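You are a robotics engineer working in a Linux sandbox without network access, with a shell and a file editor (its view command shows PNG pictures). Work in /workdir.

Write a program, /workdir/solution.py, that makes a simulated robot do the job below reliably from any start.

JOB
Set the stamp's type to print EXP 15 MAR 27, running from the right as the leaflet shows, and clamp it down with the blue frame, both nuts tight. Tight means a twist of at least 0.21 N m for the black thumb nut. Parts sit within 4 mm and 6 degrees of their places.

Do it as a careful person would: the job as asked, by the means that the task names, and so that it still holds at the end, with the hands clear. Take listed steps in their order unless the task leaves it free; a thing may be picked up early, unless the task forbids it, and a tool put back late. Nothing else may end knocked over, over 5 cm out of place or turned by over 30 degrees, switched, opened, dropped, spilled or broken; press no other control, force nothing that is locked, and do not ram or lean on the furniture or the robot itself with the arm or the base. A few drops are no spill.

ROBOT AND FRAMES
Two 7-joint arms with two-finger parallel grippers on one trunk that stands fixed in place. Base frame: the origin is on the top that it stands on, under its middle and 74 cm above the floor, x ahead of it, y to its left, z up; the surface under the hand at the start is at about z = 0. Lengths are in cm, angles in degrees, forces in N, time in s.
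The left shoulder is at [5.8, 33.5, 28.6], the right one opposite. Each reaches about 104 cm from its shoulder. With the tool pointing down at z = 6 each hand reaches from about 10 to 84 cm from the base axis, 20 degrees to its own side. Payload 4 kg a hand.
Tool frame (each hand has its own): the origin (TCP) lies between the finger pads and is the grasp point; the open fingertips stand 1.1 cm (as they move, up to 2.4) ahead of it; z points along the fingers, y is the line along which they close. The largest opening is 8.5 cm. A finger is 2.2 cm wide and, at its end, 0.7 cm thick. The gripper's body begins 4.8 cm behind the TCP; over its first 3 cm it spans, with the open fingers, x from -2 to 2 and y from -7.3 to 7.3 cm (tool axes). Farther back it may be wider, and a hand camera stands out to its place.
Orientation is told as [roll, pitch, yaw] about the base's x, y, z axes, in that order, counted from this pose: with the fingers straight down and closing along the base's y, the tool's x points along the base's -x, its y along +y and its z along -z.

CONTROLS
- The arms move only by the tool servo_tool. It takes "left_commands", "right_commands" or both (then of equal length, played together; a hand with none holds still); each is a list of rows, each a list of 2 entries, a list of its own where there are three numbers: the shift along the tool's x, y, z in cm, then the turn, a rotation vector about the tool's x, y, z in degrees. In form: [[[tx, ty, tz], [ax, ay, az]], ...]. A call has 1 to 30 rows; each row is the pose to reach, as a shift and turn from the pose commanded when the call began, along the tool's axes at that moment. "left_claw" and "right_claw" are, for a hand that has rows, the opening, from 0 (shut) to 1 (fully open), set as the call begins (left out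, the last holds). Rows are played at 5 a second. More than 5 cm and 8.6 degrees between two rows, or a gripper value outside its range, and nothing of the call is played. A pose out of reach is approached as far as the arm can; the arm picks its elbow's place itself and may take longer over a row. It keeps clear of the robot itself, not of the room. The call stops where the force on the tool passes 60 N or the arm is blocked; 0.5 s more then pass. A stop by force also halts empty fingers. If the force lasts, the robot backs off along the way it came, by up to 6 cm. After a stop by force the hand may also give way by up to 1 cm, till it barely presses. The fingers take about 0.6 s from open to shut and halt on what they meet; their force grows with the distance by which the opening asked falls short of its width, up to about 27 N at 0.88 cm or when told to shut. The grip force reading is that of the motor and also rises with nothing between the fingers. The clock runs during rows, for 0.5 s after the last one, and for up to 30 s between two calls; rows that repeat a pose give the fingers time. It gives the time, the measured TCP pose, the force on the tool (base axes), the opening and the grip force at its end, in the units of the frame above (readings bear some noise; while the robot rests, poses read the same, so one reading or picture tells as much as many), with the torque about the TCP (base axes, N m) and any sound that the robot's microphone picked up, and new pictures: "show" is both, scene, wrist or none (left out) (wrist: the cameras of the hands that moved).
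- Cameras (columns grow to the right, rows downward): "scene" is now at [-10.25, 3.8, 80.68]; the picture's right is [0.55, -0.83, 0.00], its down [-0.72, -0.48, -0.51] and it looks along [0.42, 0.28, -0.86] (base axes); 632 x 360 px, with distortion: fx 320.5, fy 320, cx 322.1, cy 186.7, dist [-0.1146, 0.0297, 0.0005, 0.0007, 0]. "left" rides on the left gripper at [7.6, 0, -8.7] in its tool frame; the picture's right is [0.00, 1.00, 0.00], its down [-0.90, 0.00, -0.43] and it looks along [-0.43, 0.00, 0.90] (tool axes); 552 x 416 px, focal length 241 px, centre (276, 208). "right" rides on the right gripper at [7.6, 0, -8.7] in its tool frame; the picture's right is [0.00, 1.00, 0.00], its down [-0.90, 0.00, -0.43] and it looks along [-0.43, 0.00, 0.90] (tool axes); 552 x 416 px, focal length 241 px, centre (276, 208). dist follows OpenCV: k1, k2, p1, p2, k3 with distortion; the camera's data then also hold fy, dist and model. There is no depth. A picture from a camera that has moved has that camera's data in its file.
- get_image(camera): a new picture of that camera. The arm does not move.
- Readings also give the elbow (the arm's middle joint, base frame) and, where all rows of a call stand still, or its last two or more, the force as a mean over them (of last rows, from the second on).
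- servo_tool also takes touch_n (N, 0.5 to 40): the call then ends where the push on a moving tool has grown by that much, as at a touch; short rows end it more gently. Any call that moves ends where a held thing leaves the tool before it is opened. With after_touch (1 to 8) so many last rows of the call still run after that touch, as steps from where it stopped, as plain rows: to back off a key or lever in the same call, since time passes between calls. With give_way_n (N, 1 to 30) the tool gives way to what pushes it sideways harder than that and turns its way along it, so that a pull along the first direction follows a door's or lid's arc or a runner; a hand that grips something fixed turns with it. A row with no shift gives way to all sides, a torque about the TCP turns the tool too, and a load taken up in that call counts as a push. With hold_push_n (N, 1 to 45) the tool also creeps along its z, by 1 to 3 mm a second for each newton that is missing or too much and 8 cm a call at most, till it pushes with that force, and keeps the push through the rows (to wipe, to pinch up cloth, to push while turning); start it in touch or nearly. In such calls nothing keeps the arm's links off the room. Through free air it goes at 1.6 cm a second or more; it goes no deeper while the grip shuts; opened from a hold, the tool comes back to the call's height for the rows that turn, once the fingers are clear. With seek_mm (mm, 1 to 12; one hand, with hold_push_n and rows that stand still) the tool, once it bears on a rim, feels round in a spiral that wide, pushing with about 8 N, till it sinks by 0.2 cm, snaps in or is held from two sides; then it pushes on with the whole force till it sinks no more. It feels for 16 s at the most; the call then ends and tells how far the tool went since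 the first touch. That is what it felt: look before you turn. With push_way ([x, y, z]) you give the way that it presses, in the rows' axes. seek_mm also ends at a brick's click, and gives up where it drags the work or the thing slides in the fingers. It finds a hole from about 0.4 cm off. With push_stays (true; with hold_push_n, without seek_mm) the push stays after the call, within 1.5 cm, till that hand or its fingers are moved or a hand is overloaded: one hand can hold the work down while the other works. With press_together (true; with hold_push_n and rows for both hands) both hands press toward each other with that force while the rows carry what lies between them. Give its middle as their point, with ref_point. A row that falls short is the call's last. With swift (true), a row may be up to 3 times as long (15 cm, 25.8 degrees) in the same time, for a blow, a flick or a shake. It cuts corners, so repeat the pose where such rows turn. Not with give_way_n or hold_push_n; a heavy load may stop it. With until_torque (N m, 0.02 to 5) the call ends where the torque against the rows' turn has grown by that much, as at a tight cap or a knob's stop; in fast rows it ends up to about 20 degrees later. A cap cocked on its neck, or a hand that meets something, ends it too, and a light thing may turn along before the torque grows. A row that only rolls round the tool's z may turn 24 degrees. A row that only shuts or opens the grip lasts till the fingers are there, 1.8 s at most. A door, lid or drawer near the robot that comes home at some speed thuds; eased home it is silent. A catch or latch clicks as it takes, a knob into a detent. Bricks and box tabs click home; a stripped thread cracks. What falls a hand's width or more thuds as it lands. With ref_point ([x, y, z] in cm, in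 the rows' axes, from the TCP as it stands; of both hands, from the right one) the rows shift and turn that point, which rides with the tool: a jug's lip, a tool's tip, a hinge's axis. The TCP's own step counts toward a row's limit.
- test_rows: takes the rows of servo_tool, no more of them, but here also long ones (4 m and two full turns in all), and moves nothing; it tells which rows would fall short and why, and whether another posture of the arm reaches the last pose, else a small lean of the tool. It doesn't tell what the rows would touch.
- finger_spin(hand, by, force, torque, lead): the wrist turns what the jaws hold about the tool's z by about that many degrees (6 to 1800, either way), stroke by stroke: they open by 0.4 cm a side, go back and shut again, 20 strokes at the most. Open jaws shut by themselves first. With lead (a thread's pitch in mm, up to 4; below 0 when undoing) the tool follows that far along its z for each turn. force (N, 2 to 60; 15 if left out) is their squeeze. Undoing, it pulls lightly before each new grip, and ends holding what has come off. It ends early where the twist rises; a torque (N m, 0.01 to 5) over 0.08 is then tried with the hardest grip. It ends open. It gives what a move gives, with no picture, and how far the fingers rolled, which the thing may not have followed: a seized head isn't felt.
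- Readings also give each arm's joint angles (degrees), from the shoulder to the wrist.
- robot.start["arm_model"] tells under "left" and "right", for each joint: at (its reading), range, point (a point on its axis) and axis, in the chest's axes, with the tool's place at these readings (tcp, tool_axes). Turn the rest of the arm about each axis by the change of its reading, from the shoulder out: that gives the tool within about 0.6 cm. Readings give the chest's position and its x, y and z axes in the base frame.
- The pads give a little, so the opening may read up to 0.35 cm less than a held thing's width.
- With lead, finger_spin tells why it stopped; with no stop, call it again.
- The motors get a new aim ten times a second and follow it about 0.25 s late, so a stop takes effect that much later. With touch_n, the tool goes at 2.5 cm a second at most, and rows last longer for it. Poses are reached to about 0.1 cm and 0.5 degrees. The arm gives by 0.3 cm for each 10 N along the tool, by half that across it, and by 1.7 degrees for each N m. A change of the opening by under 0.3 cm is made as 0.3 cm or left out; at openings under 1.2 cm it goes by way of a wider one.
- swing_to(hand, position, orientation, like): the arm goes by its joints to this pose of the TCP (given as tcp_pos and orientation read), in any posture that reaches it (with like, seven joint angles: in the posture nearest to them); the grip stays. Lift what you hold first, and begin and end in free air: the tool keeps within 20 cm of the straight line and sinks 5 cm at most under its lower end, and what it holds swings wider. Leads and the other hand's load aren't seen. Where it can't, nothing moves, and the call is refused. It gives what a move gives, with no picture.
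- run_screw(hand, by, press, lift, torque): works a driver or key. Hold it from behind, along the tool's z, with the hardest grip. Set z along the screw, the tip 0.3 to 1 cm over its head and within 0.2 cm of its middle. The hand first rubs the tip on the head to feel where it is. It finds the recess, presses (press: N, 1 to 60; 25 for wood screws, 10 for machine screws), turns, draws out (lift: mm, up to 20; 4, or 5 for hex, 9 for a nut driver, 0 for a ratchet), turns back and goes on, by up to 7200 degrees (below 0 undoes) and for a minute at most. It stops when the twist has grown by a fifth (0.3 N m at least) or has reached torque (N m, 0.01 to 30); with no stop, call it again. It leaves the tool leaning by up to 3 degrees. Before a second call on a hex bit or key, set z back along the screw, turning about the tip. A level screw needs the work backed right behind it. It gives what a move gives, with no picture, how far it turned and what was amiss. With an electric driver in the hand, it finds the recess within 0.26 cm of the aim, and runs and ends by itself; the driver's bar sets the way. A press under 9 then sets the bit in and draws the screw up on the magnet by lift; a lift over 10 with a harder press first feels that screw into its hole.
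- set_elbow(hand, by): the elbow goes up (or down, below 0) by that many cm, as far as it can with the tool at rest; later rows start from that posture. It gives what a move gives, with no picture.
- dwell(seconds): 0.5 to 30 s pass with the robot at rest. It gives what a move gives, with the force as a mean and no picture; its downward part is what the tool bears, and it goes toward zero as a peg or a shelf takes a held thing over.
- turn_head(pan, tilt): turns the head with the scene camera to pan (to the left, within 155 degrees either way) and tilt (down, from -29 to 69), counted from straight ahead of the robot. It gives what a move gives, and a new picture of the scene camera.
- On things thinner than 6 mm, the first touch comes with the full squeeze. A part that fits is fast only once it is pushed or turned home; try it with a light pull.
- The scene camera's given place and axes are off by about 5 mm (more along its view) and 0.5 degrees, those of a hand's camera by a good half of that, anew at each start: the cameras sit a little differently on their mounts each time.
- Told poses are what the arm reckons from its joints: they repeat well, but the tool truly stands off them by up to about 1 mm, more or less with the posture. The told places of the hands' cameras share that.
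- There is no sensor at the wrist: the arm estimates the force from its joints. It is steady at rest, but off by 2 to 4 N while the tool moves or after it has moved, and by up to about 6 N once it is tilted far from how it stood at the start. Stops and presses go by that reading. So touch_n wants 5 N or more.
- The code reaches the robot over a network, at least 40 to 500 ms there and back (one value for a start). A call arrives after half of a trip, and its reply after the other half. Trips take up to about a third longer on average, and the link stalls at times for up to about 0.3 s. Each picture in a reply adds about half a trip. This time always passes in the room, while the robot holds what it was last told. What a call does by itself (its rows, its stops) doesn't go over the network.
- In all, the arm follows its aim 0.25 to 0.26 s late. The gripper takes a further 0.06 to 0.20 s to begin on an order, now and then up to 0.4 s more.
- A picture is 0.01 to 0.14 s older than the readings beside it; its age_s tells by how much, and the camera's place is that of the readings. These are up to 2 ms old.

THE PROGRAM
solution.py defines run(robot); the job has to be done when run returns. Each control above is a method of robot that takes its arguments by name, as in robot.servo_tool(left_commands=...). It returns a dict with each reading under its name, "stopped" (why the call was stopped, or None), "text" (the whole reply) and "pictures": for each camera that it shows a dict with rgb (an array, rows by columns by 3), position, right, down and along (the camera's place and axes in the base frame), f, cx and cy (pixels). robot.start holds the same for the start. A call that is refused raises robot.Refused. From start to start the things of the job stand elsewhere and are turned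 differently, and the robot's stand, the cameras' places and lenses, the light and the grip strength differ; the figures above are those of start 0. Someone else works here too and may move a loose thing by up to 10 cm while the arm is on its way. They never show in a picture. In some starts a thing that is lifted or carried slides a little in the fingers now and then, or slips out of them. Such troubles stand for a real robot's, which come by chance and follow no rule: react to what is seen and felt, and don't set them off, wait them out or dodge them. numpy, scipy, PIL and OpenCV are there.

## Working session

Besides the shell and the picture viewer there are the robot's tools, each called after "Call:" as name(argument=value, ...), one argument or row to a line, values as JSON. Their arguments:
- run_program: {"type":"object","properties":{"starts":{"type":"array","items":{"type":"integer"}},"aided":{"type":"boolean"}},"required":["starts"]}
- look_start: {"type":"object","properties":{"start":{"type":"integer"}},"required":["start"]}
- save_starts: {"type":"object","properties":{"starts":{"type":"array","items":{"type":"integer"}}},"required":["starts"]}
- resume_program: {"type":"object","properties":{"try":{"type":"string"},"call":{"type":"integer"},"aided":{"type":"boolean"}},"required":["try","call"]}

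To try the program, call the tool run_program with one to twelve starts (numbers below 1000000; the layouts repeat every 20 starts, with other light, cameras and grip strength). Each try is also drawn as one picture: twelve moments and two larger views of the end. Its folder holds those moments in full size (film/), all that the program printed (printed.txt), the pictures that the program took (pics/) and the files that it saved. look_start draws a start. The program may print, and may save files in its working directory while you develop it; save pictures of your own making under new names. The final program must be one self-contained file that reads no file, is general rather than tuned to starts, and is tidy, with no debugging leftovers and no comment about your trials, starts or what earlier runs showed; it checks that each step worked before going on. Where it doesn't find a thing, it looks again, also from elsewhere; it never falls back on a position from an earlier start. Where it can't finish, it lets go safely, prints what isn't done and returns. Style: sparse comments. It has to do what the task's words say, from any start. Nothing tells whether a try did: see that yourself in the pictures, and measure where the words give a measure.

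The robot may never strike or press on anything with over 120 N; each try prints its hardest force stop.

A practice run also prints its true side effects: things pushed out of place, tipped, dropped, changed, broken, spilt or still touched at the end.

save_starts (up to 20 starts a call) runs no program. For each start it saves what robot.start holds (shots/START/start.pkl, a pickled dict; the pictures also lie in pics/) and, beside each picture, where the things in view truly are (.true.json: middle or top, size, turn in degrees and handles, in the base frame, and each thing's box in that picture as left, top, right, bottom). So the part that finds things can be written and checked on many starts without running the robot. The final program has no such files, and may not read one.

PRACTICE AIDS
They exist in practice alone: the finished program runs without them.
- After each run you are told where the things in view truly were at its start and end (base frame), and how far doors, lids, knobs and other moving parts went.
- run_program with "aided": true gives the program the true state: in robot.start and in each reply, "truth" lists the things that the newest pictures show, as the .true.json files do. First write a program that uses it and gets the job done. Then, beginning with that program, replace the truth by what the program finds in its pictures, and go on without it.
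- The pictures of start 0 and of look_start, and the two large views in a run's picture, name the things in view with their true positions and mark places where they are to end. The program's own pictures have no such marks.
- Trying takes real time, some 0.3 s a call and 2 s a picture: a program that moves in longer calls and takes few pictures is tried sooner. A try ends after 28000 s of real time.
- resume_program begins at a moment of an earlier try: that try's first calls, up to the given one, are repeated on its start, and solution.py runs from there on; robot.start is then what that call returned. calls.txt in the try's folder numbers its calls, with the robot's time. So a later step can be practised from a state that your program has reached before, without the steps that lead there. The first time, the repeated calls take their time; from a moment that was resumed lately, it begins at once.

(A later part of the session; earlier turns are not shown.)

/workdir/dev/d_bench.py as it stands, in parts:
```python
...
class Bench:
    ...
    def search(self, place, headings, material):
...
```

Call:
run_program(
  starts=[424,425,435,420,433,438,431,436,422,423,427,429],
  aided=true,
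)

```text
start 424: the program ran to its end; ended at 826 s after 270 calls; force stops 0; side effects: none; picture: runs/030_start424/film.png
truly, at the start (base frame, cm): type holder middle [21.5, -10.6, 2.4], turned -178.0 degrees; expiry type middle [35.8, 23.7, 2.0], turned -86.0 degrees; blank type middle [24.2, 22.9, 1.8], turned -86.0 degrees; one type middle [30.2, 20.9, 2.0], turned -86.0 degrees; five type middle [23.8, 28.4, 2.0], turned -86.0 degrees; march type middle [36.2, 17.3, 2.0], turned -86.0 degrees; two type middle [30.5, 16.1, 2.0], turned -86.0 degrees; seven type middle [29.5, 30.5, 2.0], turned -86.0 degrees; clamp frame middle [27.5, -25.3, 2.1], turned -5.0 degrees; black thumb nut middle [22.4, -31.6, 1.3], turned 175.0 degrees; black thumb nut middle [31.4, -32.3, 1.3], turned 175.0 degrees; date stamp leaflet middle [56.3, 1.1, 13.3], turned -94.0 degrees; april type middle [35.4, 30.0, 2.0], turned -86.0 degrees; four type middle [29.8, 25.7, 2.0], turned -86.0 degrees; type tray middle [30.0, 23.3, 0.6], turned -86.0 degrees; eight type middle [24.6, 17.4, 2.0], turned -86.0 degrees
truly, at the end (base frame, cm): type holder middle [21.5, -10.6, 2.4], turned -178.0 degrees; expiry type middle [16.5, -10.8, 2.8], turned -178.0 degrees; blank type middle [18.8, -10.7, 2.6], turned -178.0 degrees; one type middle [20.1, -10.7, 2.8], turned -178.0 degrees; five type middle [21.4, -10.6, 2.8], turned -178.0 degrees; march type middle [23.7, -10.5, 2.8], turned -178.0 degrees; two type middle [26.0, -10.5, 2.8], turned -178.0 degrees; seven type middle [27.3, -10.4, 2.8], turned -178.0 degrees; clamp frame middle [21.5, -10.6, 2.8], turned -178.0 degrees; black thumb nut middle [11.5, -11.0, 3.8], turned 137.0 degrees; black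 thumb nut middle [31.5, -10.3, 3.8], turned 145.0 degrees
Done: the type is set for EXP 15 MAR 27 and clamped, both nuts tight.

start 425: the program ran to its end; ended at 864 s after 283 calls; force stops 0; side effects: none; picture: runs/030_start425/film.png
truly, at the start (base frame, cm): type holder middle [23.9, -13.8, 2.4], turned 170.0 degrees; expiry type middle [32.8, 21.3, 2.0], turned -90.0 degrees; blank type middle [21.2, 21.3, 1.8], turned -90.0 degrees; one type middle [27.0, 18.9, 2.0], turned -90.0 degrees; five type middle [21.2, 26.8, 2.0], turned -90.0 degrees; march type middle [32.8, 14.9, 2.0], turned -90.0 degrees; two type middle [27.0, 14.1, 2.0], turned -90.0 degrees; seven type middle [27.0, 28.5, 2.0], turned -90.0 degrees; clamp frame middle [26.7, -26.1, 2.1], turned 0.0 degrees; black thumb nut middle [22.2, -32.8, 1.3], turned 180.0 degrees; black thumb nut middle [31.2, -32.8, 1.3], turned 180.0 degrees; date stamp leaflet middle [56.4, 6.5, 13.3], turned -91.0 degrees; clamp tray middle [26.7, -28.6, 0.9], turned -90.0 degrees; april type middle [32.8, 27.7, 2.0], turned -90.0 degrees; four type middle [27.0, 23.7, 2.0], turned -90.0 degrees; type tray middle [27.0, 21.3, 0.6], turned -90.0 degrees
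truly, at the end (base frame, cm): type holder middle [23.9, -13.8, 2.4], turned 170.0 degrees; expiry type middle [19.0, -13.0, 2.8], turned 170.0 degrees; blank type middle [21.2, -13.3, 2.6], turned 170.0 degrees; one type middle [22.5, -13.6, 2.8], turned 170.0 degrees; five type middle [23.8, -13.8, 2.8], turned 170.0 degrees; march type middle [26.1, -14.2, 2.8], turned 170.0 degrees; two type middle [28.3, -14.6, 2.8], turned 170.0 degrees; seven type middle [29.6, -14.9, 2.8], turned 170.0 degrees; clamp frame middle [23.9, -13.8, 2.8], turned 170.0 degrees; black thumb nut middle [14.1, -12.1, 3.8], turned 138.0 degrees; black thumb nut middle [33.8, -15.6, 3.8], turned 162.0 degrees
Done: the type is set for EXP 15 MAR 27 and clamped, both nuts tight.

start 435: the program ran to its end; ended at 890 s after 308 calls; force stops 0; side effects: none; picture: runs/030_start435/film.png
truly, at the start (base frame, cm): type holder middle [21.7, -3.0, 2.4], turned -172.0 degrees; expiry type middle [27.8, 31.3, 2.0], turned -90.0 degrees; blank type middle [16.2, 31.3, 1.8], turned -90.0 degrees; one type middle [22.0, 28.9, 2.0], turned -90.0 degrees; five type middle [16.2, 36.8, 2.0], turned -90.0 degrees; march type middle [27.8, 24.9, 2.0], turned -90.0 degrees; two type middle [22.0, 24.1, 2.0], turned -90.0 degrees; seven type middle [22.0, 38.5, 2.0], turned -90.0 degrees; clamp frame middle [23.1, -16.1, 2.1], turned 2.0 degrees; black thumb nut middle [18.8, -22.9, 1.3], turned -178.0 degrees; black thumb nut middle [27.8, -22.7, 1.3], turned -178.0 degrees; date stamp leaflet middle [52.0, 0.8, 13.3], turned -94.0 degrees; clamp tray middle [23.2, -18.6, 0.9], turned -88.0 degrees; april type middle [27.8, 37.7, 2.0], turned -90.0 degrees;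 four type middle [22.0, 33.7, 2.0], turned -90.0 degrees; type tray middle [22.0, 31.3, 0.6], turned -90.0 degrees
truly, at the end (base frame, cm): type holder middle [21.7, -3.0, 2.4], turned -171.0 degrees; expiry type middle [16.7, -3.7, 2.8], turned -172.0 degrees; blank type middle [19.0, -3.3, 2.6], turned -172.0 degrees; one type middle [20.3, -3.2, 2.8], turned -172.0 degrees; five type middle [21.6, -3.0, 2.8], turned -172.0 degrees; march type middle [23.9, -2.7, 2.8], turned -172.0 degrees; two type middle [26.1, -2.3, 2.8], turned -172.0 degrees; seven type middle [27.4, -2.1, 2.8], turned -172.0 degrees; clamp frame middle [21.6, -3.0, 2.8], turned -171.0 degrees; black thumb nut middle [11.8, -4.5, 3.8], turned -160.0 degrees; black thumb nut middle [31.6, -1.5, 3.8], turned 179.0 degrees
Done: the type is set for EXP 15 MAR 27 and clamped, both nuts tight.

start 420: the program ran to its end; ended at 900 s after 295 calls; force stops 0; side effects: none; picture: runs/030_start420/film.png
truly, at the start (base frame, cm): type holder middle [25.0, 15.8, 2.4], turned -90.0 degrees; expiry type middle [32.8, 41.3, 2.0], turned -90.0 degrees; blank type middle [21.2, 41.3, 1.8], turned -90.0 degrees; one type middle [27.0, 38.9, 2.0], turned -90.0 degrees; march type middle [32.8, 34.9, 2.0], turned -90.0 degrees; two type middle [27.0, 34.1, 2.0], turned -90.0 degrees; seven type middle [27.0, 48.5, 2.0], turned -90.0 degrees; clamp frame middle [24.2, -6.2, 2.1], turned -13.0 degrees; black thumb nut middle [18.3, -11.7, 1.3], turned 167.0 degrees; black thumb nut middle [27.0, -13.7, 1.3], turned 167.0 degrees; date stamp leaflet middle [55.6, 15.7, 13.3], turned -87.0 degrees; clamp tray middle [23.6, -8.6, 0.9], turned -103.0 degrees; april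 type middle [32.8, 47.7, 2.0], turned -90.0 degrees; four type middle [27.0, 43.7, 2.0], turned -90.0 degrees; type tray middle [27.0, 41.3, 0.6], turned -90.0 degrees; eight type middle [21.2, 35.8, 2.0], turned -90.0 degrees
truly, at the end (base frame, cm): type holder middle [25.0, 15.8, 2.4], turned -90.0 degrees; expiry type middle [25.0, 10.8, 2.8], turned -90.0 degrees; blank type middle [25.0, 13.1, 2.6], turned -90.0 degrees; one type middle [25.0, 14.4, 2.8], turned -90.0 degrees; five type middle [25.0, 15.7, 2.8], turned -90.0 degrees; march type middle [25.0, 18.0, 2.8], turned -90.0 degrees; two type middle [25.0, 20.3, 2.8], turned -90.0 degrees; seven type middle [25.0, 21.6, 2.8], turned -90.0 degrees; clamp frame middle [25.0, 15.9, 2.8], turned -90.0 degrees; black thumb nut middle [25.1, 25.8, 3.8], turned 161.0 degrees; black thumb nut middle [25.0, 5.8, 3.8], turned 139.0 degrees
Done: the type is set for EXP 15 MAR 27 and clamped, both nuts tight.

start 433: the program ran to its end; ended at 830 s after 268 calls; force stops 0; side effects: none; picture: runs/030_start433/film.png
truly, at the start (base frame, cm): type holder middle [25.0, 15.8, 2.4], turned -90.0 degrees; expiry type middle [34.5, 43.9, 2.0], turned -84.0 degrees; blank type middle [23.0, 42.7, 1.8], turned -84.0 degrees; one type middle [29.0, 40.9, 2.0], turned -84.0 degrees; five type middle [22.4, 48.2, 2.0], turned -84.0 degrees; march type middle [35.2, 37.5, 2.0], turned -84.0 degrees; two type middle [29.5, 36.1, 2.0], turned -84.0 degrees; seven type middle [28.0, 50.5, 2.0], turned -84.0 degrees; clamp frame middle [22.0, -6.1, 2.1], turned 12.0 degrees; black thumb nut middle [19.0, -13.6, 1.3], turned -168.0 degrees; black thumb nut middle [27.8, -11.7,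 1.3], turned -168.0 degrees; date stamp leaflet middle [51.1, 7.8, 13.3], turned -86.0 degrees; clamp tray middle [22.5, -8.6, 0.9], turned -78.0 degrees; april type middle [33.9, 50.3, 2.0], turned -84.0 degrees; four type middle [28.5, 45.7, 2.0], turned -84.0 degrees; type tray middle [28.8, 43.3, 0.6], turned -84.0 degrees
truly, at the end (base frame, cm): type holder middle [25.0, 15.8, 2.4], turned -90.0 degrees; expiry type middle [25.0, 10.8, 2.8], turned -90.0 degrees; blank type middle [25.0, 13.1, 2.6], turned -90.0 degrees; one type middle [25.0, 14.4, 2.8], turned -90.0 degrees; five type middle [25.0, 15.7, 2.8], turned -90.0 degrees; march type middle [25.0, 18.0, 2.8], turned -90.0 degrees; two type middle [25.0, 20.3, 2.8], turned -90.0 degrees; seven type middle [25.0, 21.6, 2.8], turned -90.0 degrees; clamp frame middle [25.0, 15.8, 2.8], turned -90.0 degrees; black thumb nut middle [24.9, 5.8, 3.8], turned -170.0 degrees; black thumb nut middle [25.1, 25.8, 3.8], turned 107.0 degrees
Done: the type is set for EXP 15 MAR 27 and clamped, both nuts tight.

start 438: the program ran to its end; ended at 821 s after 257 calls; force stops 0; side effects: none; picture: runs/030_start438/film.png
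truly, at the start (base frame, cm): type holder middle [22.8, -11.0, 2.4], turned -4.0 degrees; expiry type middle [32.8, 21.3, 2.0], turned -90.0 degrees; blank type middle [21.2, 21.3, 1.8], turned -90.0 degrees; one type middle [27.0, 18.9, 2.0], turned -90.0 degrees; five type middle [21.2, 26.8, 2.0], turned -90.0 degrees; march type middle [32.8, 14.9, 2.0], turned -90.0 degrees; two type middle [27.0, 14.1, 2.0], turned -90.0 degrees; seven type middle [27.0, 28.5, 2.0], turned -90.0 degrees; clamp frame middle [26.5, -25.5, 2.1], turned 7.0 degrees; black thumb nut middle [22.8, -32.7, 1.3], turned -173.0 degrees; black thumb nut middle [31.8, -31.6, 1.3], turned -173.0 degrees; date stamp leaflet middle [58.3, -0.9, 13.3], turned -90.0 degrees; april type middle [32.8, 27.7, 2.0], turned -90.0 degrees; four type middle [27.0, 23.7, 2.0], turned -90.0 degrees; clamp tray middle [26.8, -28.0, 0.9], turned -83.0 degrees; type tray middle [27.0, 21.3, 0.6], turned -90.0 degrees
truly, at the end (base frame, cm): type holder middle [22.8, -11.0, 2.4], turned -4.0 degrees; expiry type middle [27.8, -11.4, 2.8], turned -4.0 degrees; blank type middle [25.5, -11.2, 2.6], turned -4.0 degrees; one type middle [24.2, -11.1, 2.8], turned -4.0 degrees; five type middle [22.9, -11.0, 2.8], turned -4.0 degrees; march type middle [20.6, -10.8, 2.8], turned -4.0 degrees; two type middle [18.3, -10.7, 2.8], turned -4.0 degrees; seven type middle [17.0, -10.6, 2.8], turned -4.0 degrees; clamp frame middle [22.8, -11.0, 2.8], turned -4.0 degrees; black thumb nut middle [32.7, -11.7, 3.8], turned 178.0 degrees; black thumb nut middle [12.8, -10.3, 3.8], turned 122.0 degrees
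Done: the type is set for EXP 15 MAR 27 and clamped, both nuts tight.

start 431: the program ran to its end; ended at 881 s after 293 calls; force stops 0; side effects: none; picture: runs/030_start431/film.png
truly, at the start (base frame, cm): type holder middle [25.0, -4.2, 2.4], turned -90.0 degrees; expiry type middle [32.8, 21.3, 2.0], turned -90.0 degrees; blank type middle [21.2, 21.3, 1.8], turned -90.0 degrees; one type middle [27.0, 18.9, 2.0], turned -90.0 degrees; five type middle [21.2, 26.8, 2.0], turned -90.0 degrees; march type middle [32.8, 14.9, 2.0], turned -90.0 degrees; two type middle [27.0, 14.1, 2.0], turned -90.0 degrees; seven type middle [27.0, 28.5, 2.0], turned -90.0 degrees; clamp frame middle [30.0, -25.7, 2.1], turned 0.0 degrees; black thumb nut middle [25.5, -32.4, 1.3], turned 180.0 degrees; black thumb nut middle [34.5, -32.4, 1.3], turned 180.0 degrees; date stamp leaflet middle [52.5, 7.1, 13.3], turned -94.0 degrees; april type middle [32.8, 27.7, 2.0], turned -90.0 degrees; four type middle [27.0, 23.7, 2.0], turned -90.0 degrees; type tray middle [27.0, 21.3, 0.6], turned -90.0 degrees; eight type middle [21.2, 15.8, 2.0], turned -90.0 degrees
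truly, at the end (base frame, cm): type holder middle [25.0, -4.2, 2.4], turned -90.0 degrees; expiry type middle [24.9, -9.3, 2.8], turned -90.0 degrees; blank type middle [25.0, -7.0, 2.6], turned -90.0 degrees; one type middle [25.0, -5.7, 2.8], turned -90.0 degrees; five type middle [25.0, -4.4, 2.8], turned -90.0 degrees; march type middle [25.0, -2.1, 2.8], turned -90.0 degrees; two type middle [25.0, 0.2, 2.8], turned -90.0 degrees; seven type middle [25.0, 1.6, 2.8], turned -90.0 degrees; clamp frame middle [25.0, -4.3, 2.8], turned -90.0 degrees; black thumb nut middle [25.0, 5.8, 3.8], turned 179.0 degrees; black thumb nut middle [25.0, -14.2, 3.8], turned -108.0 degrees
Done: the type is set for EXP 15 MAR 27 and clamped, both nuts tight.

start 436: the program ran to its end; ended at 786 s after 273 calls; force stops 0; side effects: none; picture: runs/030_start436/film.png
truly, at the start (base frame, cm): type holder middle [25.0, -14.2, 2.4], turned -90.0 degrees; expiry type middle [32.8, 11.3, 2.0], turned -90.0 degrees; blank type middle [21.2, 11.3, 1.8], turned -90.0 degrees; one type middle [27.0, 8.9, 2.0], turned -90.0 degrees; five type middle [21.2, 16.8, 2.0], turned -90.0 degrees; march type middle [32.8, 4.9, 2.0], turned -90.0 degrees; two type middle [27.0, 4.1, 2.0], turned -90.0 degrees; seven type middle [27.0, 18.5, 2.0], turned -90.0 degrees; clamp frame middle [26.7, -36.1, 2.1], turned -5.0 degrees; black thumb nut middle [21.6, -42.4, 1.3], turned 175.0 degrees; black thumb nut middle [30.6, -43.1, 1.3], turned 175.0 degrees; date stamp leaflet middle [52.7, -7.8, 13.3], turned -87.0 degrees; eight type middle [21.2, 5.8, 2.0], turned -90.0 degrees; four type middle [27.0, 13.7, 2.0], turned -90.0 degrees; clamp tray middle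 [26.5, -38.6, 0.9], turned -95.0 degrees; type tray middle [27.0, 11.3, 0.6], turned -90.0 degrees
truly, at the end (base frame, cm): type holder middle [24.9, -14.2, 2.4], turned -90.0 degrees; expiry type middle [25.0, -19.2, 2.8], turned -90.0 degrees; blank type middle [24.9, -16.9, 2.6], turned -90.0 degrees; one type middle [24.9, -15.6, 2.8], turned -90.0 degrees; five type middle [24.9, -14.3, 2.8], turned -90.0 degrees; march type middle [24.9, -12.0, 2.8], turned -90.0 degrees; seven type middle [24.9, -8.4, 2.8], turned -90.0 degrees; clamp frame middle [24.9, -14.2, 2.8], turned -90.0 degrees; black thumb nut middle [24.9, -24.2, 3.8], turned -128.0 degrees; black thumb nut middle [24.9, -4.2, 3.8], turned -90.0 degrees
Done: the type is set for EXP 15 MAR 27 and clamped, both nuts tight.

start 422: the program ran to its end; ended at 814 s after 273 calls; force stops 0; side effects: none; picture: runs/030_start422/film.png
truly, at the start (base frame, cm): type holder middle [25.0, 5.8, 2.4], turned -90.0 degrees; expiry type middle [34.1, 32.3, 2.0], turned -91.0 degrees; blank type middle [22.5, 32.5, 1.8], turned -91.0 degrees; one type middle [28.3, 30.0, 2.0], turned -91.0 degrees; five type middle [22.6, 38.0, 2.0], turned -91.0 degrees; march type middle [34.0, 25.9, 2.0], turned -91.0 degrees; two type middle [28.2, 25.2, 2.0], turned -91.0 degrees; seven type middle [28.5, 39.6, 2.0], turned -91.0 degrees; clamp frame middle [24.7, -15.8, 2.1], turned 0.0 degrees; black thumb nut middle [20.2, -22.5, 1.3], turned 180.0 degrees; black thumb nut middle [29.2, -22.5, 1.3], turned 180.0 degrees; date stamp leaflet middle [53.8, 12.6, 13.3], turned -100.0 degrees; clamp tray middle [24.7, -18.3, 0.9], turned -90.0 degrees; april type middle [34.2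, 38.7, 2.0], turned -91.0 degrees; four type middle [28.4, 34.8, 2.0], turned -91.0 degrees; type tray middle [28.3, 32.4, 0.6], turned -91.0 degrees
truly, at the end (base frame, cm): type holder middle [25.0, 5.8, 2.4], turned -90.0 degrees; expiry type middle [25.0, 0.8, 2.8], turned -90.0 degrees; blank type middle [25.0, 3.1, 2.6], turned -90.0 degrees; one type middle [25.0, 4.4, 2.8], turned -90.0 degrees; five type middle [25.0, 5.7, 2.8], turned -90.0 degrees; march type middle [25.0, 8.0, 2.8], turned -90.0 degrees; two type middle [24.9, 10.3, 2.8], turned -90.0 degrees; seven type middle [24.9, 11.6, 2.8], turned -90.0 degrees; clamp frame middle [24.9, 5.7, 2.8], turned -90.0 degrees; black thumb nut middle [25.0, -4.2, 3.8], turned -171.0 degrees; black thumb nut middle [24.9, 15.8, 3.8], turned -163.0 degrees
Done: the type is set for EXP 15 MAR 27 and clamped, both nuts tight.

start 423: the program ran to its end; ended at 807 s after 252 calls; force stops 0; side effects: none; picture: runs/030_start423/film.png
truly, at the start (base frame, cm): type holder middle [25.0, 5.8, 2.4], turned -90.0 degrees; expiry type middle [32.8, 31.3, 2.0], turned -90.0 degrees; blank type middle [21.2, 31.3, 1.8], turned -90.0 degrees; one type middle [27.0, 28.9, 2.0], turned -90.0 degrees; five type middle [21.2, 36.8, 2.0], turned -90.0 degrees; march type middle [32.8, 24.9, 2.0], turned -90.0 degrees; two type middle [27.0, 24.1, 2.0], turned -90.0 degrees; seven type middle [27.0, 38.5, 2.0], turned -90.0 degrees; clamp frame middle [21.8, -15.1, 2.1], turned 7.0 degrees; black thumb nut middle [18.2, -22.3, 1.3], turned -173.0 degrees; black thumb nut middle [27.1, -21.2, 1.3], turned -173.0 degrees; date stamp leaflet middle [51.0, 1.7, 13.3], turned -90.0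 degrees; april type middle [32.8, 37.7, 2.0], turned -90.0 degrees; clamp tray middle [22.1, -17.6, 0.9], turned -83.0 degrees; four type middle [27.0, 33.7, 2.0], turned -90.0 degrees; eight type middle [21.2, 25.8, 2.0], turned -90.0 degrees
truly, at the end (base frame, cm): type holder middle [24.9, 5.8, 2.4], turned -90.0 degrees; expiry type middle [24.9, 0.8, 2.8], turned -90.0 degrees; blank type middle [24.9, 3.1, 2.6], turned -90.0 degrees; one type middle [24.9, 4.4, 2.8], turned -90.0 degrees; five type middle [24.9, 5.7, 2.8], turned -90.0 degrees; march type middle [24.9, 8.0, 2.8], turned -90.0 degrees; two type middle [24.9, 10.3, 2.8], turned -90.0 degrees; seven type middle [24.9, 11.6, 2.8], turned -90.0 degrees; clamp frame middle [25.0, 5.7, 2.8], turned -90.0 degrees; black thumb nut middle [24.9, -4.2, 3.8], turned 157.0 degrees; black thumb nut middle [24.9, 15.8, 3.8], turned -163.0 degrees
Done: the type is set for EXP 15 MAR 27 and clamped, both nuts tight.

start 427: the program ran to its end; ended at 831 s after 313 calls; force stops 0; side effects: none; picture: runs/030_start427/film.png
truly, at the start (base frame, cm): type holder middle [25.0, 5.8, 2.4], turned -90.0 degrees; expiry type middle [35.3, 32.6, 2.0], turned -88.0 degrees; blank type middle [23.7, 32.2, 1.8], turned -88.0 degrees; one type middle [29.6, 30.0, 2.0], turned -88.0 degrees; five type middle [23.4, 37.7, 2.0], turned -88.0 degrees; march type middle [35.5, 26.2, 2.0], turned -88.0 degrees; two type middle [29.8, 25.2, 2.0], turned -88.0 degrees; seven type middle [29.2, 39.6, 2.0], turned -88.0 degrees; clamp frame middle [22.2, -16.5, 2.1], turned -2.0 degrees; black thumb nut middle [17.4, -23.1, 1.3], turned 178.0 degrees; black thumb nut middle [26.4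, -23.4, 1.3], turned 178.0 degrees; date stamp leaflet middle [56.6, 13.4, 13.3], turned -86.0 degrees; four type middle [29.4, 34.8, 2.0], turned -88.0 degrees; april type middle [35.0, 39.0, 2.0], turned -88.0 degrees; eight type middle [23.9, 26.7, 2.0], turned -88.0 degrees; type tray middle [29.5, 32.4, 0.6], turned -88.0 degrees
truly, at the end (base frame, cm): type holder middle [24.9, 5.8, 2.4], turned -90.0 degrees; expiry type middle [24.9, 0.8, 2.8], turned -90.0 degrees; blank type middle [24.9, 3.1, 2.6], turned -90.0 degrees; one type middle [24.9, 4.4, 2.8], turned -90.0 degrees; five type middle [24.9, 5.7, 2.8], turned -90.0 degrees; march type middle [24.9, 8.0, 2.8], turned -90.0 degrees; two type middle [24.9, 10.3, 2.8], turned -90.0 degrees; seven type middle [24.9, 11.6, 2.8], turned -90.0 degrees; clamp frame middle [25.0, 5.7, 2.9], turned -90.0 degrees; black thumb nut middle [24.9, -4.2, 3.8], turned 162.0 degrees; black thumb nut middle [24.9, 15.8, 3.8], turned -135.0 degrees
Done: the type is set for EXP 15 MAR 27 and clamped, both nuts tight.

start 429: the program ran to its end; ended at 820 s after 311 calls; force stops 0; side effects: none; picture: runs/030_start429/film.png
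truly, at the start (base frame, cm): type holder middle [25.0, -4.2, 2.4], turned -90.0 degrees; expiry type middle [35.1, 23.7, 2.0], turned -81.0 degrees; blank type middle [23.7, 21.8, 1.8], turned -81.0 degrees; one type middle [29.8, 20.4, 2.0], turned -81.0 degrees; five type middle [22.8, 27.2, 2.0], turned -81.0 degrees; march type middle [36.2, 17.4, 2.0], turned -81.0 degrees; two type middle [30.6, 15.7, 2.0], turned -81.0 degrees; seven type middle [28.2, 29.9, 2.0], turned -81.0 degrees; clamp frame middle [27.8, -25.6, 2.1], turned -1.0 degrees; black thumb nut middle [23.2, -32.2, 1.3], turned 179.0 degrees; black thumb nut middle [32.2, -32.3, 1.3], turned 179.0 degrees; date stamp leaflet middle [57.1, 1.2, 13.3], turned -87.0 degrees; four type middle [29.0, 25.1, 2.0], turned -81.0 degrees; april type middle [34.1, 30.0, 2.0], turned -81.0 degrees; type tray middle [29.4, 22.8, 0.6], turned -81.0 degrees; eight type middle [24.6, 16.4, 2.0], turned -81.0 degrees
truly, at the end (base frame, cm): type holder middle [25.0, -4.2, 2.4], turned -90.0 degrees; expiry type middle [25.1, -9.2, 2.8], turned -90.0 degrees; blank type middle [25.0, -6.9, 2.6], turned -90.0 degrees; one type middle [25.0, -5.6, 2.8], turned -90.0 degrees; five type middle [25.1, -4.3, 2.8], turned -90.0 degrees; march type middle [25.0, -2.0, 2.8], turned -90.0 degrees; two type middle [25.0, 0.3, 2.8], turned -90.0 degrees; seven type middle [25.0, 1.6, 2.8], turned -90.0 degrees; clamp frame middle [25.0, -4.3, 2.8], turned -90.0 degrees; black thumb nut middle [25.0, -14.2, 3.8], turned 148.0 degrees; black thumb nut middle [25.0, 5.8, 3.8], turned 172.0 degrees
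Done: the type is set for EXP 15 MAR 27 and clamped, both nuts tight.
```

```bash
cd /workdir/dev; python sm.py 030; python mg.py 030; grep "T two" ../runs/030_start436/log.txt | tail -2; grep "T clamp frame" ../runs/030_start427/log.txt | tail -4;  grep -E "finge|nut height" ../runs/030_start427/log.txt | cut -c1-50,150-300
```

```text
030_start420 real 1022 hold 0.55 conf 0.86 {'7': 2} blank:lean12/12 1:lean9/9 5:lean21/21 2:REFUSED 2:lean12/12 left nut:insp1.03 left nut:lean3/3
030_start422  real 902 hold 0.59 conf 0.92 {'right nut': 5} 5:lean6/6 7:lean6/6
030_start423  real 923 hold 0.72 conf 0.96 {} 5:lean3/3 7:lean9/9
030_start424  real 948 hold 0.51 conf 0.91 {} 
030_start425  real 995 hold 0.60 conf 1.06 {'left nut': 2} 7:SLIP[29 -5 7] 7:mishap
030_start427  real 991 hold 0.66 conf 0.84 {'MAR': 2, 'right nut': 2, 'left nut': 6} 5:lean6/6 MAR:SLIP[24 8 7] MAR:mishap MAR:insp1.02 MAR:lean7/45
030_start429  real 992 hold 0.59 conf 0.83 {'frame': 12} 
030_start431  real 988 hold 0.56 conf 0.95 {'right nut': 3} EXP:insp1.14 left nut:insp0.98 T-left nut:short
030_start433  real 912 hold 0.75 conf 0.97 {} blank:lean15/15 5:lean24/24 2:lean6/6 7:lean9/9 T-right nut:short
030_start435 real 1017 hold 0.58 conf 1.05 {'blank': 2, '5': 2} blank:lean8/8 blank:short 5:lean30/30 7:lean6/6 right nut:lean3/3
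030_start436  real 866 hold 0.68 conf 1.05 {} frame:REFUSED right nut:lean15/15
030_start438  real 964 hold 0.47 conf 1.05 {} 
confirm>0.7 blank          n26   med 1.08 low: 0.83(030_429) 0.84(030_427) 0.86(030_420) 0.91(030_424)
confirm>0.7 frame          n12   med 1.19 low: 1.13(030_433) 1.17(030_423) 1.17(030_427) 1.19(030_422)
confirm>0.7 nut            n24   med 1.07 low: 1.02(030_420) 1.02(030_420) 1.05(030_424) 1.05(030_435)
confirm>0.7 type           n76   med 1.20 low: 1.09(030_436) 1.10(030_435) 1.10(030_438) 1.11(030_435)
found>0.55                 n12   med 0.87 low: 0.69(030_425) 0.83(030_423) 0.84(030_427) 0.85(030_420)
holder>0.45 checking       n12   med 0.70 low: 0.56(030_438) 0.61(030_420) 0.62(030_424) 0.65(030_435)
holder>0.45 laying         n24   med 0.76 low: 0.47(030_438) 0.64(030_422) 0.66(030_420) 0.68(030_427)
holder>0.45 putting        n48   med 0.71 low: 0.51(030_424) 0.55(030_420) 0.56(030_431) 0.56(030_438)
holder>0.45 tightening     n48   med 0.76 low: 0.59(030_420) 0.61(030_424) 0.62(030_424) 0.62(030_425)
holder>0.45 type           n164  med 0.79 low: 0.58(030_435) 0.63(030_425) 0.65(030_435) 0.68(030_425)
inhand>0.5                 n12   med 0.74 low: 0.63(030_431) 0.67(030_435) 0.68(030_423) 0.71(030_429)
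nut high>-4.2              n48   med -3.72 low: -3.92(030_423) -3.89(030_427) -3.88(030_427) -3.84(030_423)
nut low>-3.5               n24   med -3.13 low: -3.35(030_436) -3.30(030_429) -3.29(030_431) -3.28(030_438)
nuth>0.65 putting          n24   med 1.13 low: 1.09(030_420) 1.09(030_422) 1.09(030_436) 1.10(030_420)
nuth>0.65 tightening       n48   med 1.12 low: 1.04(030_431) 1.07(030_436) 1.08(030_420) 1.08(030_429)
read blank                 n12   med 0.71 low: 0.50(030_424:blank/blank) 0.62(030_422:blank/blank) 0.62(030_435:blank/blank) 0.65(030_429:blank/blank)
read type                  n72   med 0.84 low: 0.71(030_424:MAR/MAR) 0.74(030_425:MAR/MAR) 0.74(030_427:MAR/MAR) 0.74(030_436:2/2)
seat lead>-0.02 checking   n12   med 0.05 low: 0.03(030_420) 0.03(030_422) 0.03(030_433) 0.04(030_427)
seat lead>-0.02 laying     n12   med 0.06 low: 0.04(030_420) 0.04(030_431) 0.05(030_422) 0.05(030_423)
seat>0.65 checking         n12   med 0.88 low: 0.81(030_436) 0.82(030_433) 0.83(030_420) 0.83(030_422)
seat>0.65 laying           n12   med 0.91 low: 0.83(030_436) 0.87(030_420) 0.87(030_431) 0.88(030_433)
stud>0.42                  n24   med 0.84 low: 0.79(030_435) 0.80(030_420) 0.80(030_422) 0.80(030_433)
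  T two type [24.9, -9.8, 2.8] -90.0 0
  T two type [24.9, -9.7, 2.8] -90.0 0
  T clamp frame [25.0, 5.8, 5.1] -90.0 1
  T clamp frame [25.1, 5.7, 3.5] -90.0 1
  T clamp frame [25.1, 5.7, 2.9] -90.0 0
  T clamp frame [25.0, 5.7, 2.9] -90.0 0
  * nut height [10.04 -0.05 3.81] 1.14
  * nut height [10.02 -0.04 3.81] 1.14
#244 420s finge l [24.94, -4.35, 6.13] [0.7, -0.1,  ['fingers rolled: 940.0', 'strokes: 6']
#246 492s finge l [24.89, -4.42, 5.92] [0.7, 0.4, ['fingers rolled: 900.0', 'strokes: 6']
#248 533s finge l [24.94, -4.37, 5.79] [0.0, -0.1,the twist at the wrist rose to the torque asked for ['fingers rolled: 335.0', 'strokes: 4']
#249 544s finge l [24.96, -4.4, 5.79] [0.0, -0.2, e twist at the wrist rose to the torque asked for ['fingers rolled: 1.0', 'strokes: 2']
#250 556s finge l [24.98, -4.41, 5.78] [0.0, -0.3,he twist at the wrist rose to the torque asked for ['fingers rolled: 1.0', 'strokes: 2']
  * nut height [10.04 -0.05 3.22] 1.13
  * nut height [-10.21 -0.01 3.88] 1.15
  * nut height [-10.03 0.01 3.89] 1.13
#295 677s finge l [25.01, 15.67, 5.9] [0.6, -0.5,   ['fingers rolled: 970.0', 'strokes: 6']
#297 749s finge l [24.96, 15.66, 5.65] [0.4, 1.0,  ['fingers rolled: 900.0', 'strokes: 6']
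#300 791s finge l [25.01, 15.71, 5.81] [-0.2, 0.4,e twist at the wrist rose to the torque asked for ['fingers rolled: 310.0', 'strokes: 4']
#301 802s finge l [25.02, 15.71, 5.8] [-0.1, 0.4, twist at the wrist rose to the torque asked for ['fingers rolled: 1.0', 'strokes: 2']
#302 814s finge l [25.06, 15.69, 5.77] [0.0, 0.4, twist at the wrist rose to the torque asked for ['fingers rolled: 1.0', 'strokes: 2']
  * nut height [-10.05 -0.01 3.24] 1.14
```

```bash
cd /workdir/runs; awk '/STEP laying/,/STEP putting the right/' 030_start429/log.txt | grep -vE "T nut|T (april|four|eight)" | cut -c1-175 | grep -vE "^#.*servo.*\] +$" | head -90
```

```text
  * STEP laying the frame on
#158 237s servo r [28.33, -29.28, 15.68] [0.2, -9.8, -111.1] F[-1.0, 1.2, 0.6] o8.51 J[22, 7, 3, 133, 10, 46, 42] E[11, -31, 70] _claw=1.0   
#159 238s servo r [28.33, -29.24, 15.67] [0.2, -9.9, -111.0] F[-0.8, 0.9, 0.6] o8.51 J[22, 8, 3, 133, 10, 47, 42] E[11, -31, 70]  LOOK26  
  * tray blue [27.70 -28.02 0.90] -0.54 0.82
  * blob [27.66 -25.63 1.80] 95.96 (None [27.77 -25.57 2.05] 179.45 0.00) 1.17
  * plan frame left lean 0.00 0.00 width 4.00 5.40 cost 0.00
#161 244s swing r [37.44, -38.63, 61.61] [0.2, 30.1, 170.4] F[1.7, -1.4, 0.5] o8.51 J[-8, -12, 2, 66, 1, 96, 0] E[-3, -32, 70]    
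#162 248s swing l [27.77, -25.54, 20.03] [0.2, 0.1, 179.4] F[0.9, 0.2, -1.5] o8.51 J[69, 48, -1, 52, 1, 80, -69] E[18, 4, 57]    
#164 250s servo l [27.74, -25.57, 8.66] [-0.2, 0.1, 179.4] F[0.7, -0.3, 0.5] o5.45 J[69, 54, -1, 61, 1, 65, -70] E[19, 1, 53] _claw=0.64   
#166 250s servo l [27.74, -25.57, 8.67] [-0.2, 0.1, 179.4] F[0.8, -0.3, 0.5] o5.45 J[69, 54, -1, 61, 1, 65, -70] E[19, 1, 53]  LOOK27  
  * confirm frame frame [27.74 -25.51 2.05] [-0.04 0.06 0.00] 0.00 1.21
#168 253s servo l [27.7, -25.48, 4.17] [-0.2, 0.1, 179.4] F[-0.7, 0.7, 1.8] o5.45 J[69, 58, -1, 63, 1, 59, -70] E[19, 0, 51] uch_n=8   
#169 255s servo l [27.71, -25.48, 3.56] [-0.2, 0.1, 179.4] F[-0.8, -0.3, 1.3] o5.45 J[69, 58, -1, 64, 1, 59, -70] E[19, 0, 51] uch_n=8   
#170 256s servo l [27.71, -25.49, 3.59] [-0.2, 0.1, 179.4] F[-0.8, -0.4, 2.6] o4.00 J[69, 58, -1, 64, 1, 59, -70] E[19, 0, 51] _claw=0.0   
  * gripped 4.00 4.00 -0.03 0.17
  T clamp frame [27.8, -25.6, 7.2] -1.0 0
  T clamp frame [31.0, -4.3, 7.2] -90.0 0
#173 262s servo l [30.93, -4.19, 8.75] [0.1, -0.2, 90.2] F[0.2, -2.0, -4.3] o4.00 J[39, 38, -25, 103, 22, 44, 14] E[26, 17, 62]  LOOK28  
  * holder [24.87 -4.29 -0.06] -90.02 0.83
  * frame in hand [-0.01 -0.01 -0.06] [-1.28 0.16 0.06] 0.71
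  T clamp frame [24.8, -4.4, 7.2] -90.0 1
  T clamp frame [24.9, -4.4, 5.6] -90.0 1
#176 266s servo l [24.81, -4.23, 6.62] [-1.2, -0.2, 90.0] F[-0.1, 0.7, 0.2] o4.00 J[48, 37, -22, 110, 24, 37, 4] E[23, 15, 62] uch_n=8   
  T clamp frame [24.9, -4.4, 5.1] -90.0 1
#177 268s servo l [24.83, -4.18, 6.5] [-1.2, -0.2, 90.0] F[0.2, 0.3, -0.2] o4.00 J[48, 37, -22, 111, 24, 37, 4] E[23, 15, 63] uch_n=7  stopped in row 3 (left hand): the force 
  T clamp frame [24.9, -4.3, 4.9] -90.0 1
  * lowered frame [-0.09 -0.01 1.54] [0.20 0.30 -0.20]
  T clamp frame [24.9, -4.4, 5.7] -90.0 1
  T clamp frame [24.9, -4.5, 5.5] -90.0 1
#180 270s servo l [24.81, -4.35, 6.58] [-1.3, 0.0, 89.9] F[-1.1, -0.7, -0.3] o4.00 J[48, 37, -22, 110, 24, 37, 4] E[23, 15, 62] uch_n=8   
  T clamp frame [24.9, -4.5, 5.0] -90.0 1
#181 272s servo l [24.8, -4.37, 6.57] [-1.3, 0.1, 89.9] F[-0.9, -0.7, 1.2] o4.00 J[48, 37, -22, 111, 24, 37, 4] E[23, 15, 62] uch_n=7  stopped in row 3 (left hand): the force 
  * lowered frame [0.08 -0.04 1.61] [-0.90 -0.70 1.20]
  T clamp frame [24.8, -4.5, 5.7] -90.0 1
  T clamp frame [25.0, -4.4, 5.5] -90.0 1
#184 275s servo l [24.91, -4.24, 6.63] [-1.2, 0.3, 89.8] F[0.2, 0.0, -0.8] o4.00 J[48, 36, -22, 111, 24, 36, 4] E[23, 15, 63] uch_n=8   
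  T clamp frame [25.0, -4.4, 5.1] -90.0 1
#185 276s servo l [24.94, -4.21, 6.58] [-1.2, 0.3, 89.9] F[-1.1, 1.2, -0.7] o4.00 J[48, 36, -22, 111, 24, 36, 4] E[23, 15, 62] uch_n=7  stopped in row 3 (left hand): the force
  T clamp frame [25.0, -4.4, 5.0] -90.0 1
  * lowered frame [-0.05 0.04 1.62] [-1.10 1.20 -0.70]
  T clamp frame [24.9, -4.4, 5.8] -90.0 1
  T clamp frame [24.8, -4.5, 5.5] -90.0 1
#188 279s servo l [24.73, -4.3, 6.59] [-1.2, 0.3, 89.9] F[1.1, 2.6, 3.0] o4.00 J[48, 36, -22, 111, 24, 36, 4] E[23, 15, 63] uch_n=8   
  T clamp frame [24.8, -4.4, 5.0] -90.0 1
#189 280s servo l [24.74, -4.32, 6.59] [-1.2, 0.4, 89.9] F[0.4, 0.4, 1.4] o4.00 J[48, 36, -22, 111, 24, 36, 4] E[23, 15, 63] uch_n=7  stopped in row 3 (left hand): the force o
  T clamp frame [24.8, -4.5, 5.0] -90.0 1
  * lowered frame [0.07 -0.04 1.63] [0.40 0.40 1.40]
  T clamp frame [24.8, -4.5, 5.7] -90.0 1
  T clamp frame [24.9, -4.5, 5.5] -90.0 1
  T clamp frame [25.0, -4.5, 5.6] -90.0 1
#193 284s servo l [24.94, -4.32, 6.61] [-1.2, 0.2, 89.8] F[-0.6, -1.4, 1.9] o4.00 J[48, 37, -22, 111, 24, 37, 4] E[23, 15, 63] uch_n=8   
  T clamp frame [25.0, -4.5, 5.1] -90.0 1
#194 286s servo l [24.95, -4.32, 6.59] [-1.2, 0.2, 89.8] F[-1.5, -0.8, 3.3] o4.00 J[48, 37, -22, 111, 24, 37, 4] E[23, 15, 63] uch_n=7  stopped in row 4 (left hand): the force
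  T clamp frame [25.0, -4.5, 5.0] -90.0 1
  * lowered frame [0.00 0.05 1.63] [-1.50 -0.80 3.30]
  T clamp frame [25.1, -4.4, 5.7] -90.0 1
  T clamp frame [24.8, -4.3, 5.5] -90.0 1
#197 289s servo l [24.78, -4.15, 6.57] [-1.2, 0.2, 89.8] F[0.8, -0.1, 0.7] o4.00 J[48, 36, -22, 111, 24, 36, 4] E[23, 15, 63] uch_n=8   
  T clamp frame [24.9, -4.3, 5.0] -90.0 1
#198 290s servo l [24.85, -4.15, 6.46] [-1.2, 0.2, 89.9] F[0.9, -1.3, -2.5] o4.00 J[48, 37, -22, 111, 24, 36, 4] E[23, 15, 62] uch_n=7  stopped in row 3 (left hand): the force
  T clamp frame [24.9, -4.3, 4.9] -90.0 1
  * lowered frame [-0.05 0.07 1.50] [0.90 -1.30 -2.50]
  T clamp frame [24.8, -4.3, 5.6] -90.0 1
  T clamp frame [24.7, -4.3, 5.5] -90.0 2
  T clamp frame [24.8, -4.4, 5.6] -90.0 2
#202 294s servo l [24.79, -4.18, 6.57] [-1.5, -0.1, 90.2] F[1.0, -1.7, -0.4] o4.00 J[49, 36, -22, 111, 24, 37, 3] E[23, 15, 63] uch_n=8   
  T clamp frame [24.9, -4.3, 5.0] -90.0 2
#203 295s servo l [24.8, -4.18, 6.51] [-1.6, 0.2, 90.1] F[0.4, -0.4, 1.0] o4.00 J[49, 36, -22, 111, 24, 36, 3] E[23, 15, 63] uch_n=7  stopped in row 3 (left hand): the force o
  * lowered frame [-0.02 0.09 1.55] [0.40 -0.40 1.00]
  T clamp frame [24.9, -4.3, 5.7] -90.0 2
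  T clamp frame [24.7, -4.5, 5.6] -90.0 1
  T clamp frame [24.7, -4.3, 5.4] -90.0 1
#207 299s servo l [24.69, -4.17, 6.58] [-1.1, 0.1, 90.1] F[-0.3, -0.7, 3.8] o4.00 J[48, 36, -22, 111, 24, 37, 4] E[23, 15, 63] uch_n=8   
  T clamp frame [24.8, -4.3, 5.0] -90.0 1
#208 300s servo l [24.69, -4.14, 6.6] [-1.1, 0.1, 90.1] F[0.2, -0.2, 0.0] o4.00 J[48, 36, -22, 111, 24, 37, 4] E[23, 15, 63] uch_n=7  stopped in row 3 (left hand): the force o
  T clamp frame [24.7, -4.3, 5.1] -90.0 1
  * lowered frame [-0.06 -0.00 1.64] [0.20 -0.20 0.00]
  T clamp frame [24.7, -4.3, 5.8] -90.0 1
  T clamp frame [24.9, -4.5, 5.5] -90.0 2
#211 304s servo l [24.88, -4.38, 6.58] [-1.6, 0.1, 89.6] F[-0.5, 2.3, 0.2] o4.00 J[49, 36, -22, 111, 24, 37, 4] E[23, 15, 63] uch_n=8   
  T clamp frame [25.0, -4.5, 5.0] -90.0 2
#212 305s servo l [24.87, -4.39, 6.58] [-1.6, 0.2, 89.6] F[-0.2, 0.7, -1.5] o4.00 J[49, 36, -22, 111, 24, 36, 4] E[23, 15, 62] uch_n=7  stopped in row 2 (left hand): the force
  T clamp frame [25.0, -4.5, 5.1] -90.0 2
  * lowered frame [0.01 0.01 1.62] [-0.20 0.70 -1.50]
  T clamp frame [24.9, -4.6, 5.7] -90.0 2
  T clamp frame [24.7, -4.4, 5.5] -90.0 1
#215 308s servo l [24.65, -4.3, 6.56] [-1.1, 0.2, 90.1] F[0.7, -1.1, 1.2] o4.00 J[48, 36, -22, 111, 24, 36, 4] E[23, 15, 63] uch_n=8   
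  T clamp frame [24.7, -4.4, 5.0] -90.0 1
#216 309s servo l [24.65, -4.31, 6.55] [-1.1, 0.2, 90.1] F[-0.3, -1.1, 3.0] o4.00 J[48, 36, -22, 111, 24, 37, 4] E[23, 15, 63] uch_n=7  stopped in row 3 (left hand): the force
  * lowered frame [0.02 -0.01 1.59] [-0.30 -1.10 3.00]
```

```bash
cd /workdir/dev; cat > z27.py <<'E'
import glob,re,sys,numpy as np,collections
H=collections.defaultdict(list)
for f in sorted(glob.glob('/workdir/runs/02[2-9]*/log.txt')+glob.glob('/workdir/runs/03*/log.txt')):
    run=f.split('/')[-2]; cur=[]; last=None; T={}; est=None; name=None
    for l in open(f):
        m=re.match(r'#\d+ \d+s servo (.) \[(.*?)\] \[(.*?)\]',l)
        if m: last=(m[1],np.array(m[2].split(','),float),np.array(m[3].split(','),float))
        m=re.match(r'  T (.*?) \[(.*?)\] (\S+)',l)
        if m: T[m[1]]=np.array(m[2].split(','),float)
        m=re.search(r'\* holder \[(.*?)\]',l)
        if m: est=np.array(m[1].split(),float)
        if '* gripped' in l: cur=[]
        m=re.search(r'\* lowered (\S+) \[(.*?)\]',l)
        if m and m[1] in('frame','nut') and 'type holder' in T and np.linalg.norm((last[1]-T['type holder'])[:2])<12:
            z=float(m[2].split()[2]); cur.append(last[1][:2])
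            if z<(.45 if m[1]=='frame' else .6):
                H[m[1]].append((len(cur),run,last[0],(cur[-1]-cur[0]).round(2),(est-T['type holder'])[:2].round(2),round(last[2][2])))
                cur=[]
for k,v in H.items():
    print(k,len(v),sorted(collections.Counter(x[0] for x in v).items()))
    for x in v:
        if x[0]>2: print('  ',*x)
    e=np.array([x[4] for x in v if x[2]=='l']); print(' holder est - truth, left',e.mean(0),e.std(0))
E
python z27.py
```

```text
frame 71 [(1, 67), (2, 2), (10, 1), (12, 1)]
   10 024_start81 l [-0.11  0.17] [-0.07 -0.15] 90
   12 030_start429 l [0.1  0.04] [-0.13 -0.09] 90
 holder est - truth, left [-0.01836735 -0.00755102] [0.05515644 0.05339612]
nut 147 [(1, 113), (2, 11), (3, 3), (5, 1), (6, 1), (13, 18)]
   13 025_start183 r [-11.03 -14.96] [ 0.07 -0.09] -90
   13 025_start183 r [-10.94 -14.94] [ 0.06 -0.06] -90
   13 025_start183 r [-11.03 -15.  ] [ 0.07 -0.1 ] -90
   13 025_start183 r [-10.84 -14.96] [ 0.07 -0.09] -90
   13 025_start183 r [-11.03 -14.89] [ 0.04 -0.08] -90
   13 025_start183 r [-11.05 -14.81] [ 0.07 -0.09] -90
   13 025_start190 l [-11.14  14.08] [-0.01  0.02] 120
   13 025_start190 l [-11.16  14.17] [-0.01  0.03] 120
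   13 025_start190 l [-11.2   14.04] [-0.01  0.03] 120
   13 025_start190 l [-11.16  13.9 ] [ 0.   -0.01] 120
   13 025_start190 l [-11.14  13.91] [-0.01  0.04] 120
   13 025_start190 l [-11.15  14.02] [0.   0.03] 120
   13 025_start190 l [-11.35  13.86] [0.   0.03] 120
   13 025_start190 l [-11.42  13.79] [0.01 0.01] 120
   13 025_start190 l [-11.46  13.8 ] [-0.01  0.02] 120
   13 025_start190 l [-11.45  13.82] [0.01 0.01] 120
   13 025_start190 l [-11.38  13.75] [-0.02  0.  ] 120
   13 025_start190 l [-11.43  13.85] [0.01 0.01] 120
   3 026_start185 l [0.09 0.07] [ 0.07 -0.12] 109
   3 028_start195 l [0.07 0.02] [ 0.11 -0.01] 128
   5 030_start422 l [-0.07  0.06] [-0.02  0.2 ] 120
   6 030_start427 l [-0.09  0.15] [ 0.2  -0.25] 149
   3 030_start431 r [-0.11 -0.01] [ 0.02 -0.01] -150
 holder est - truth, left [ 0.01608696 -0.00434783] [0.07785936 0.08578163]
```

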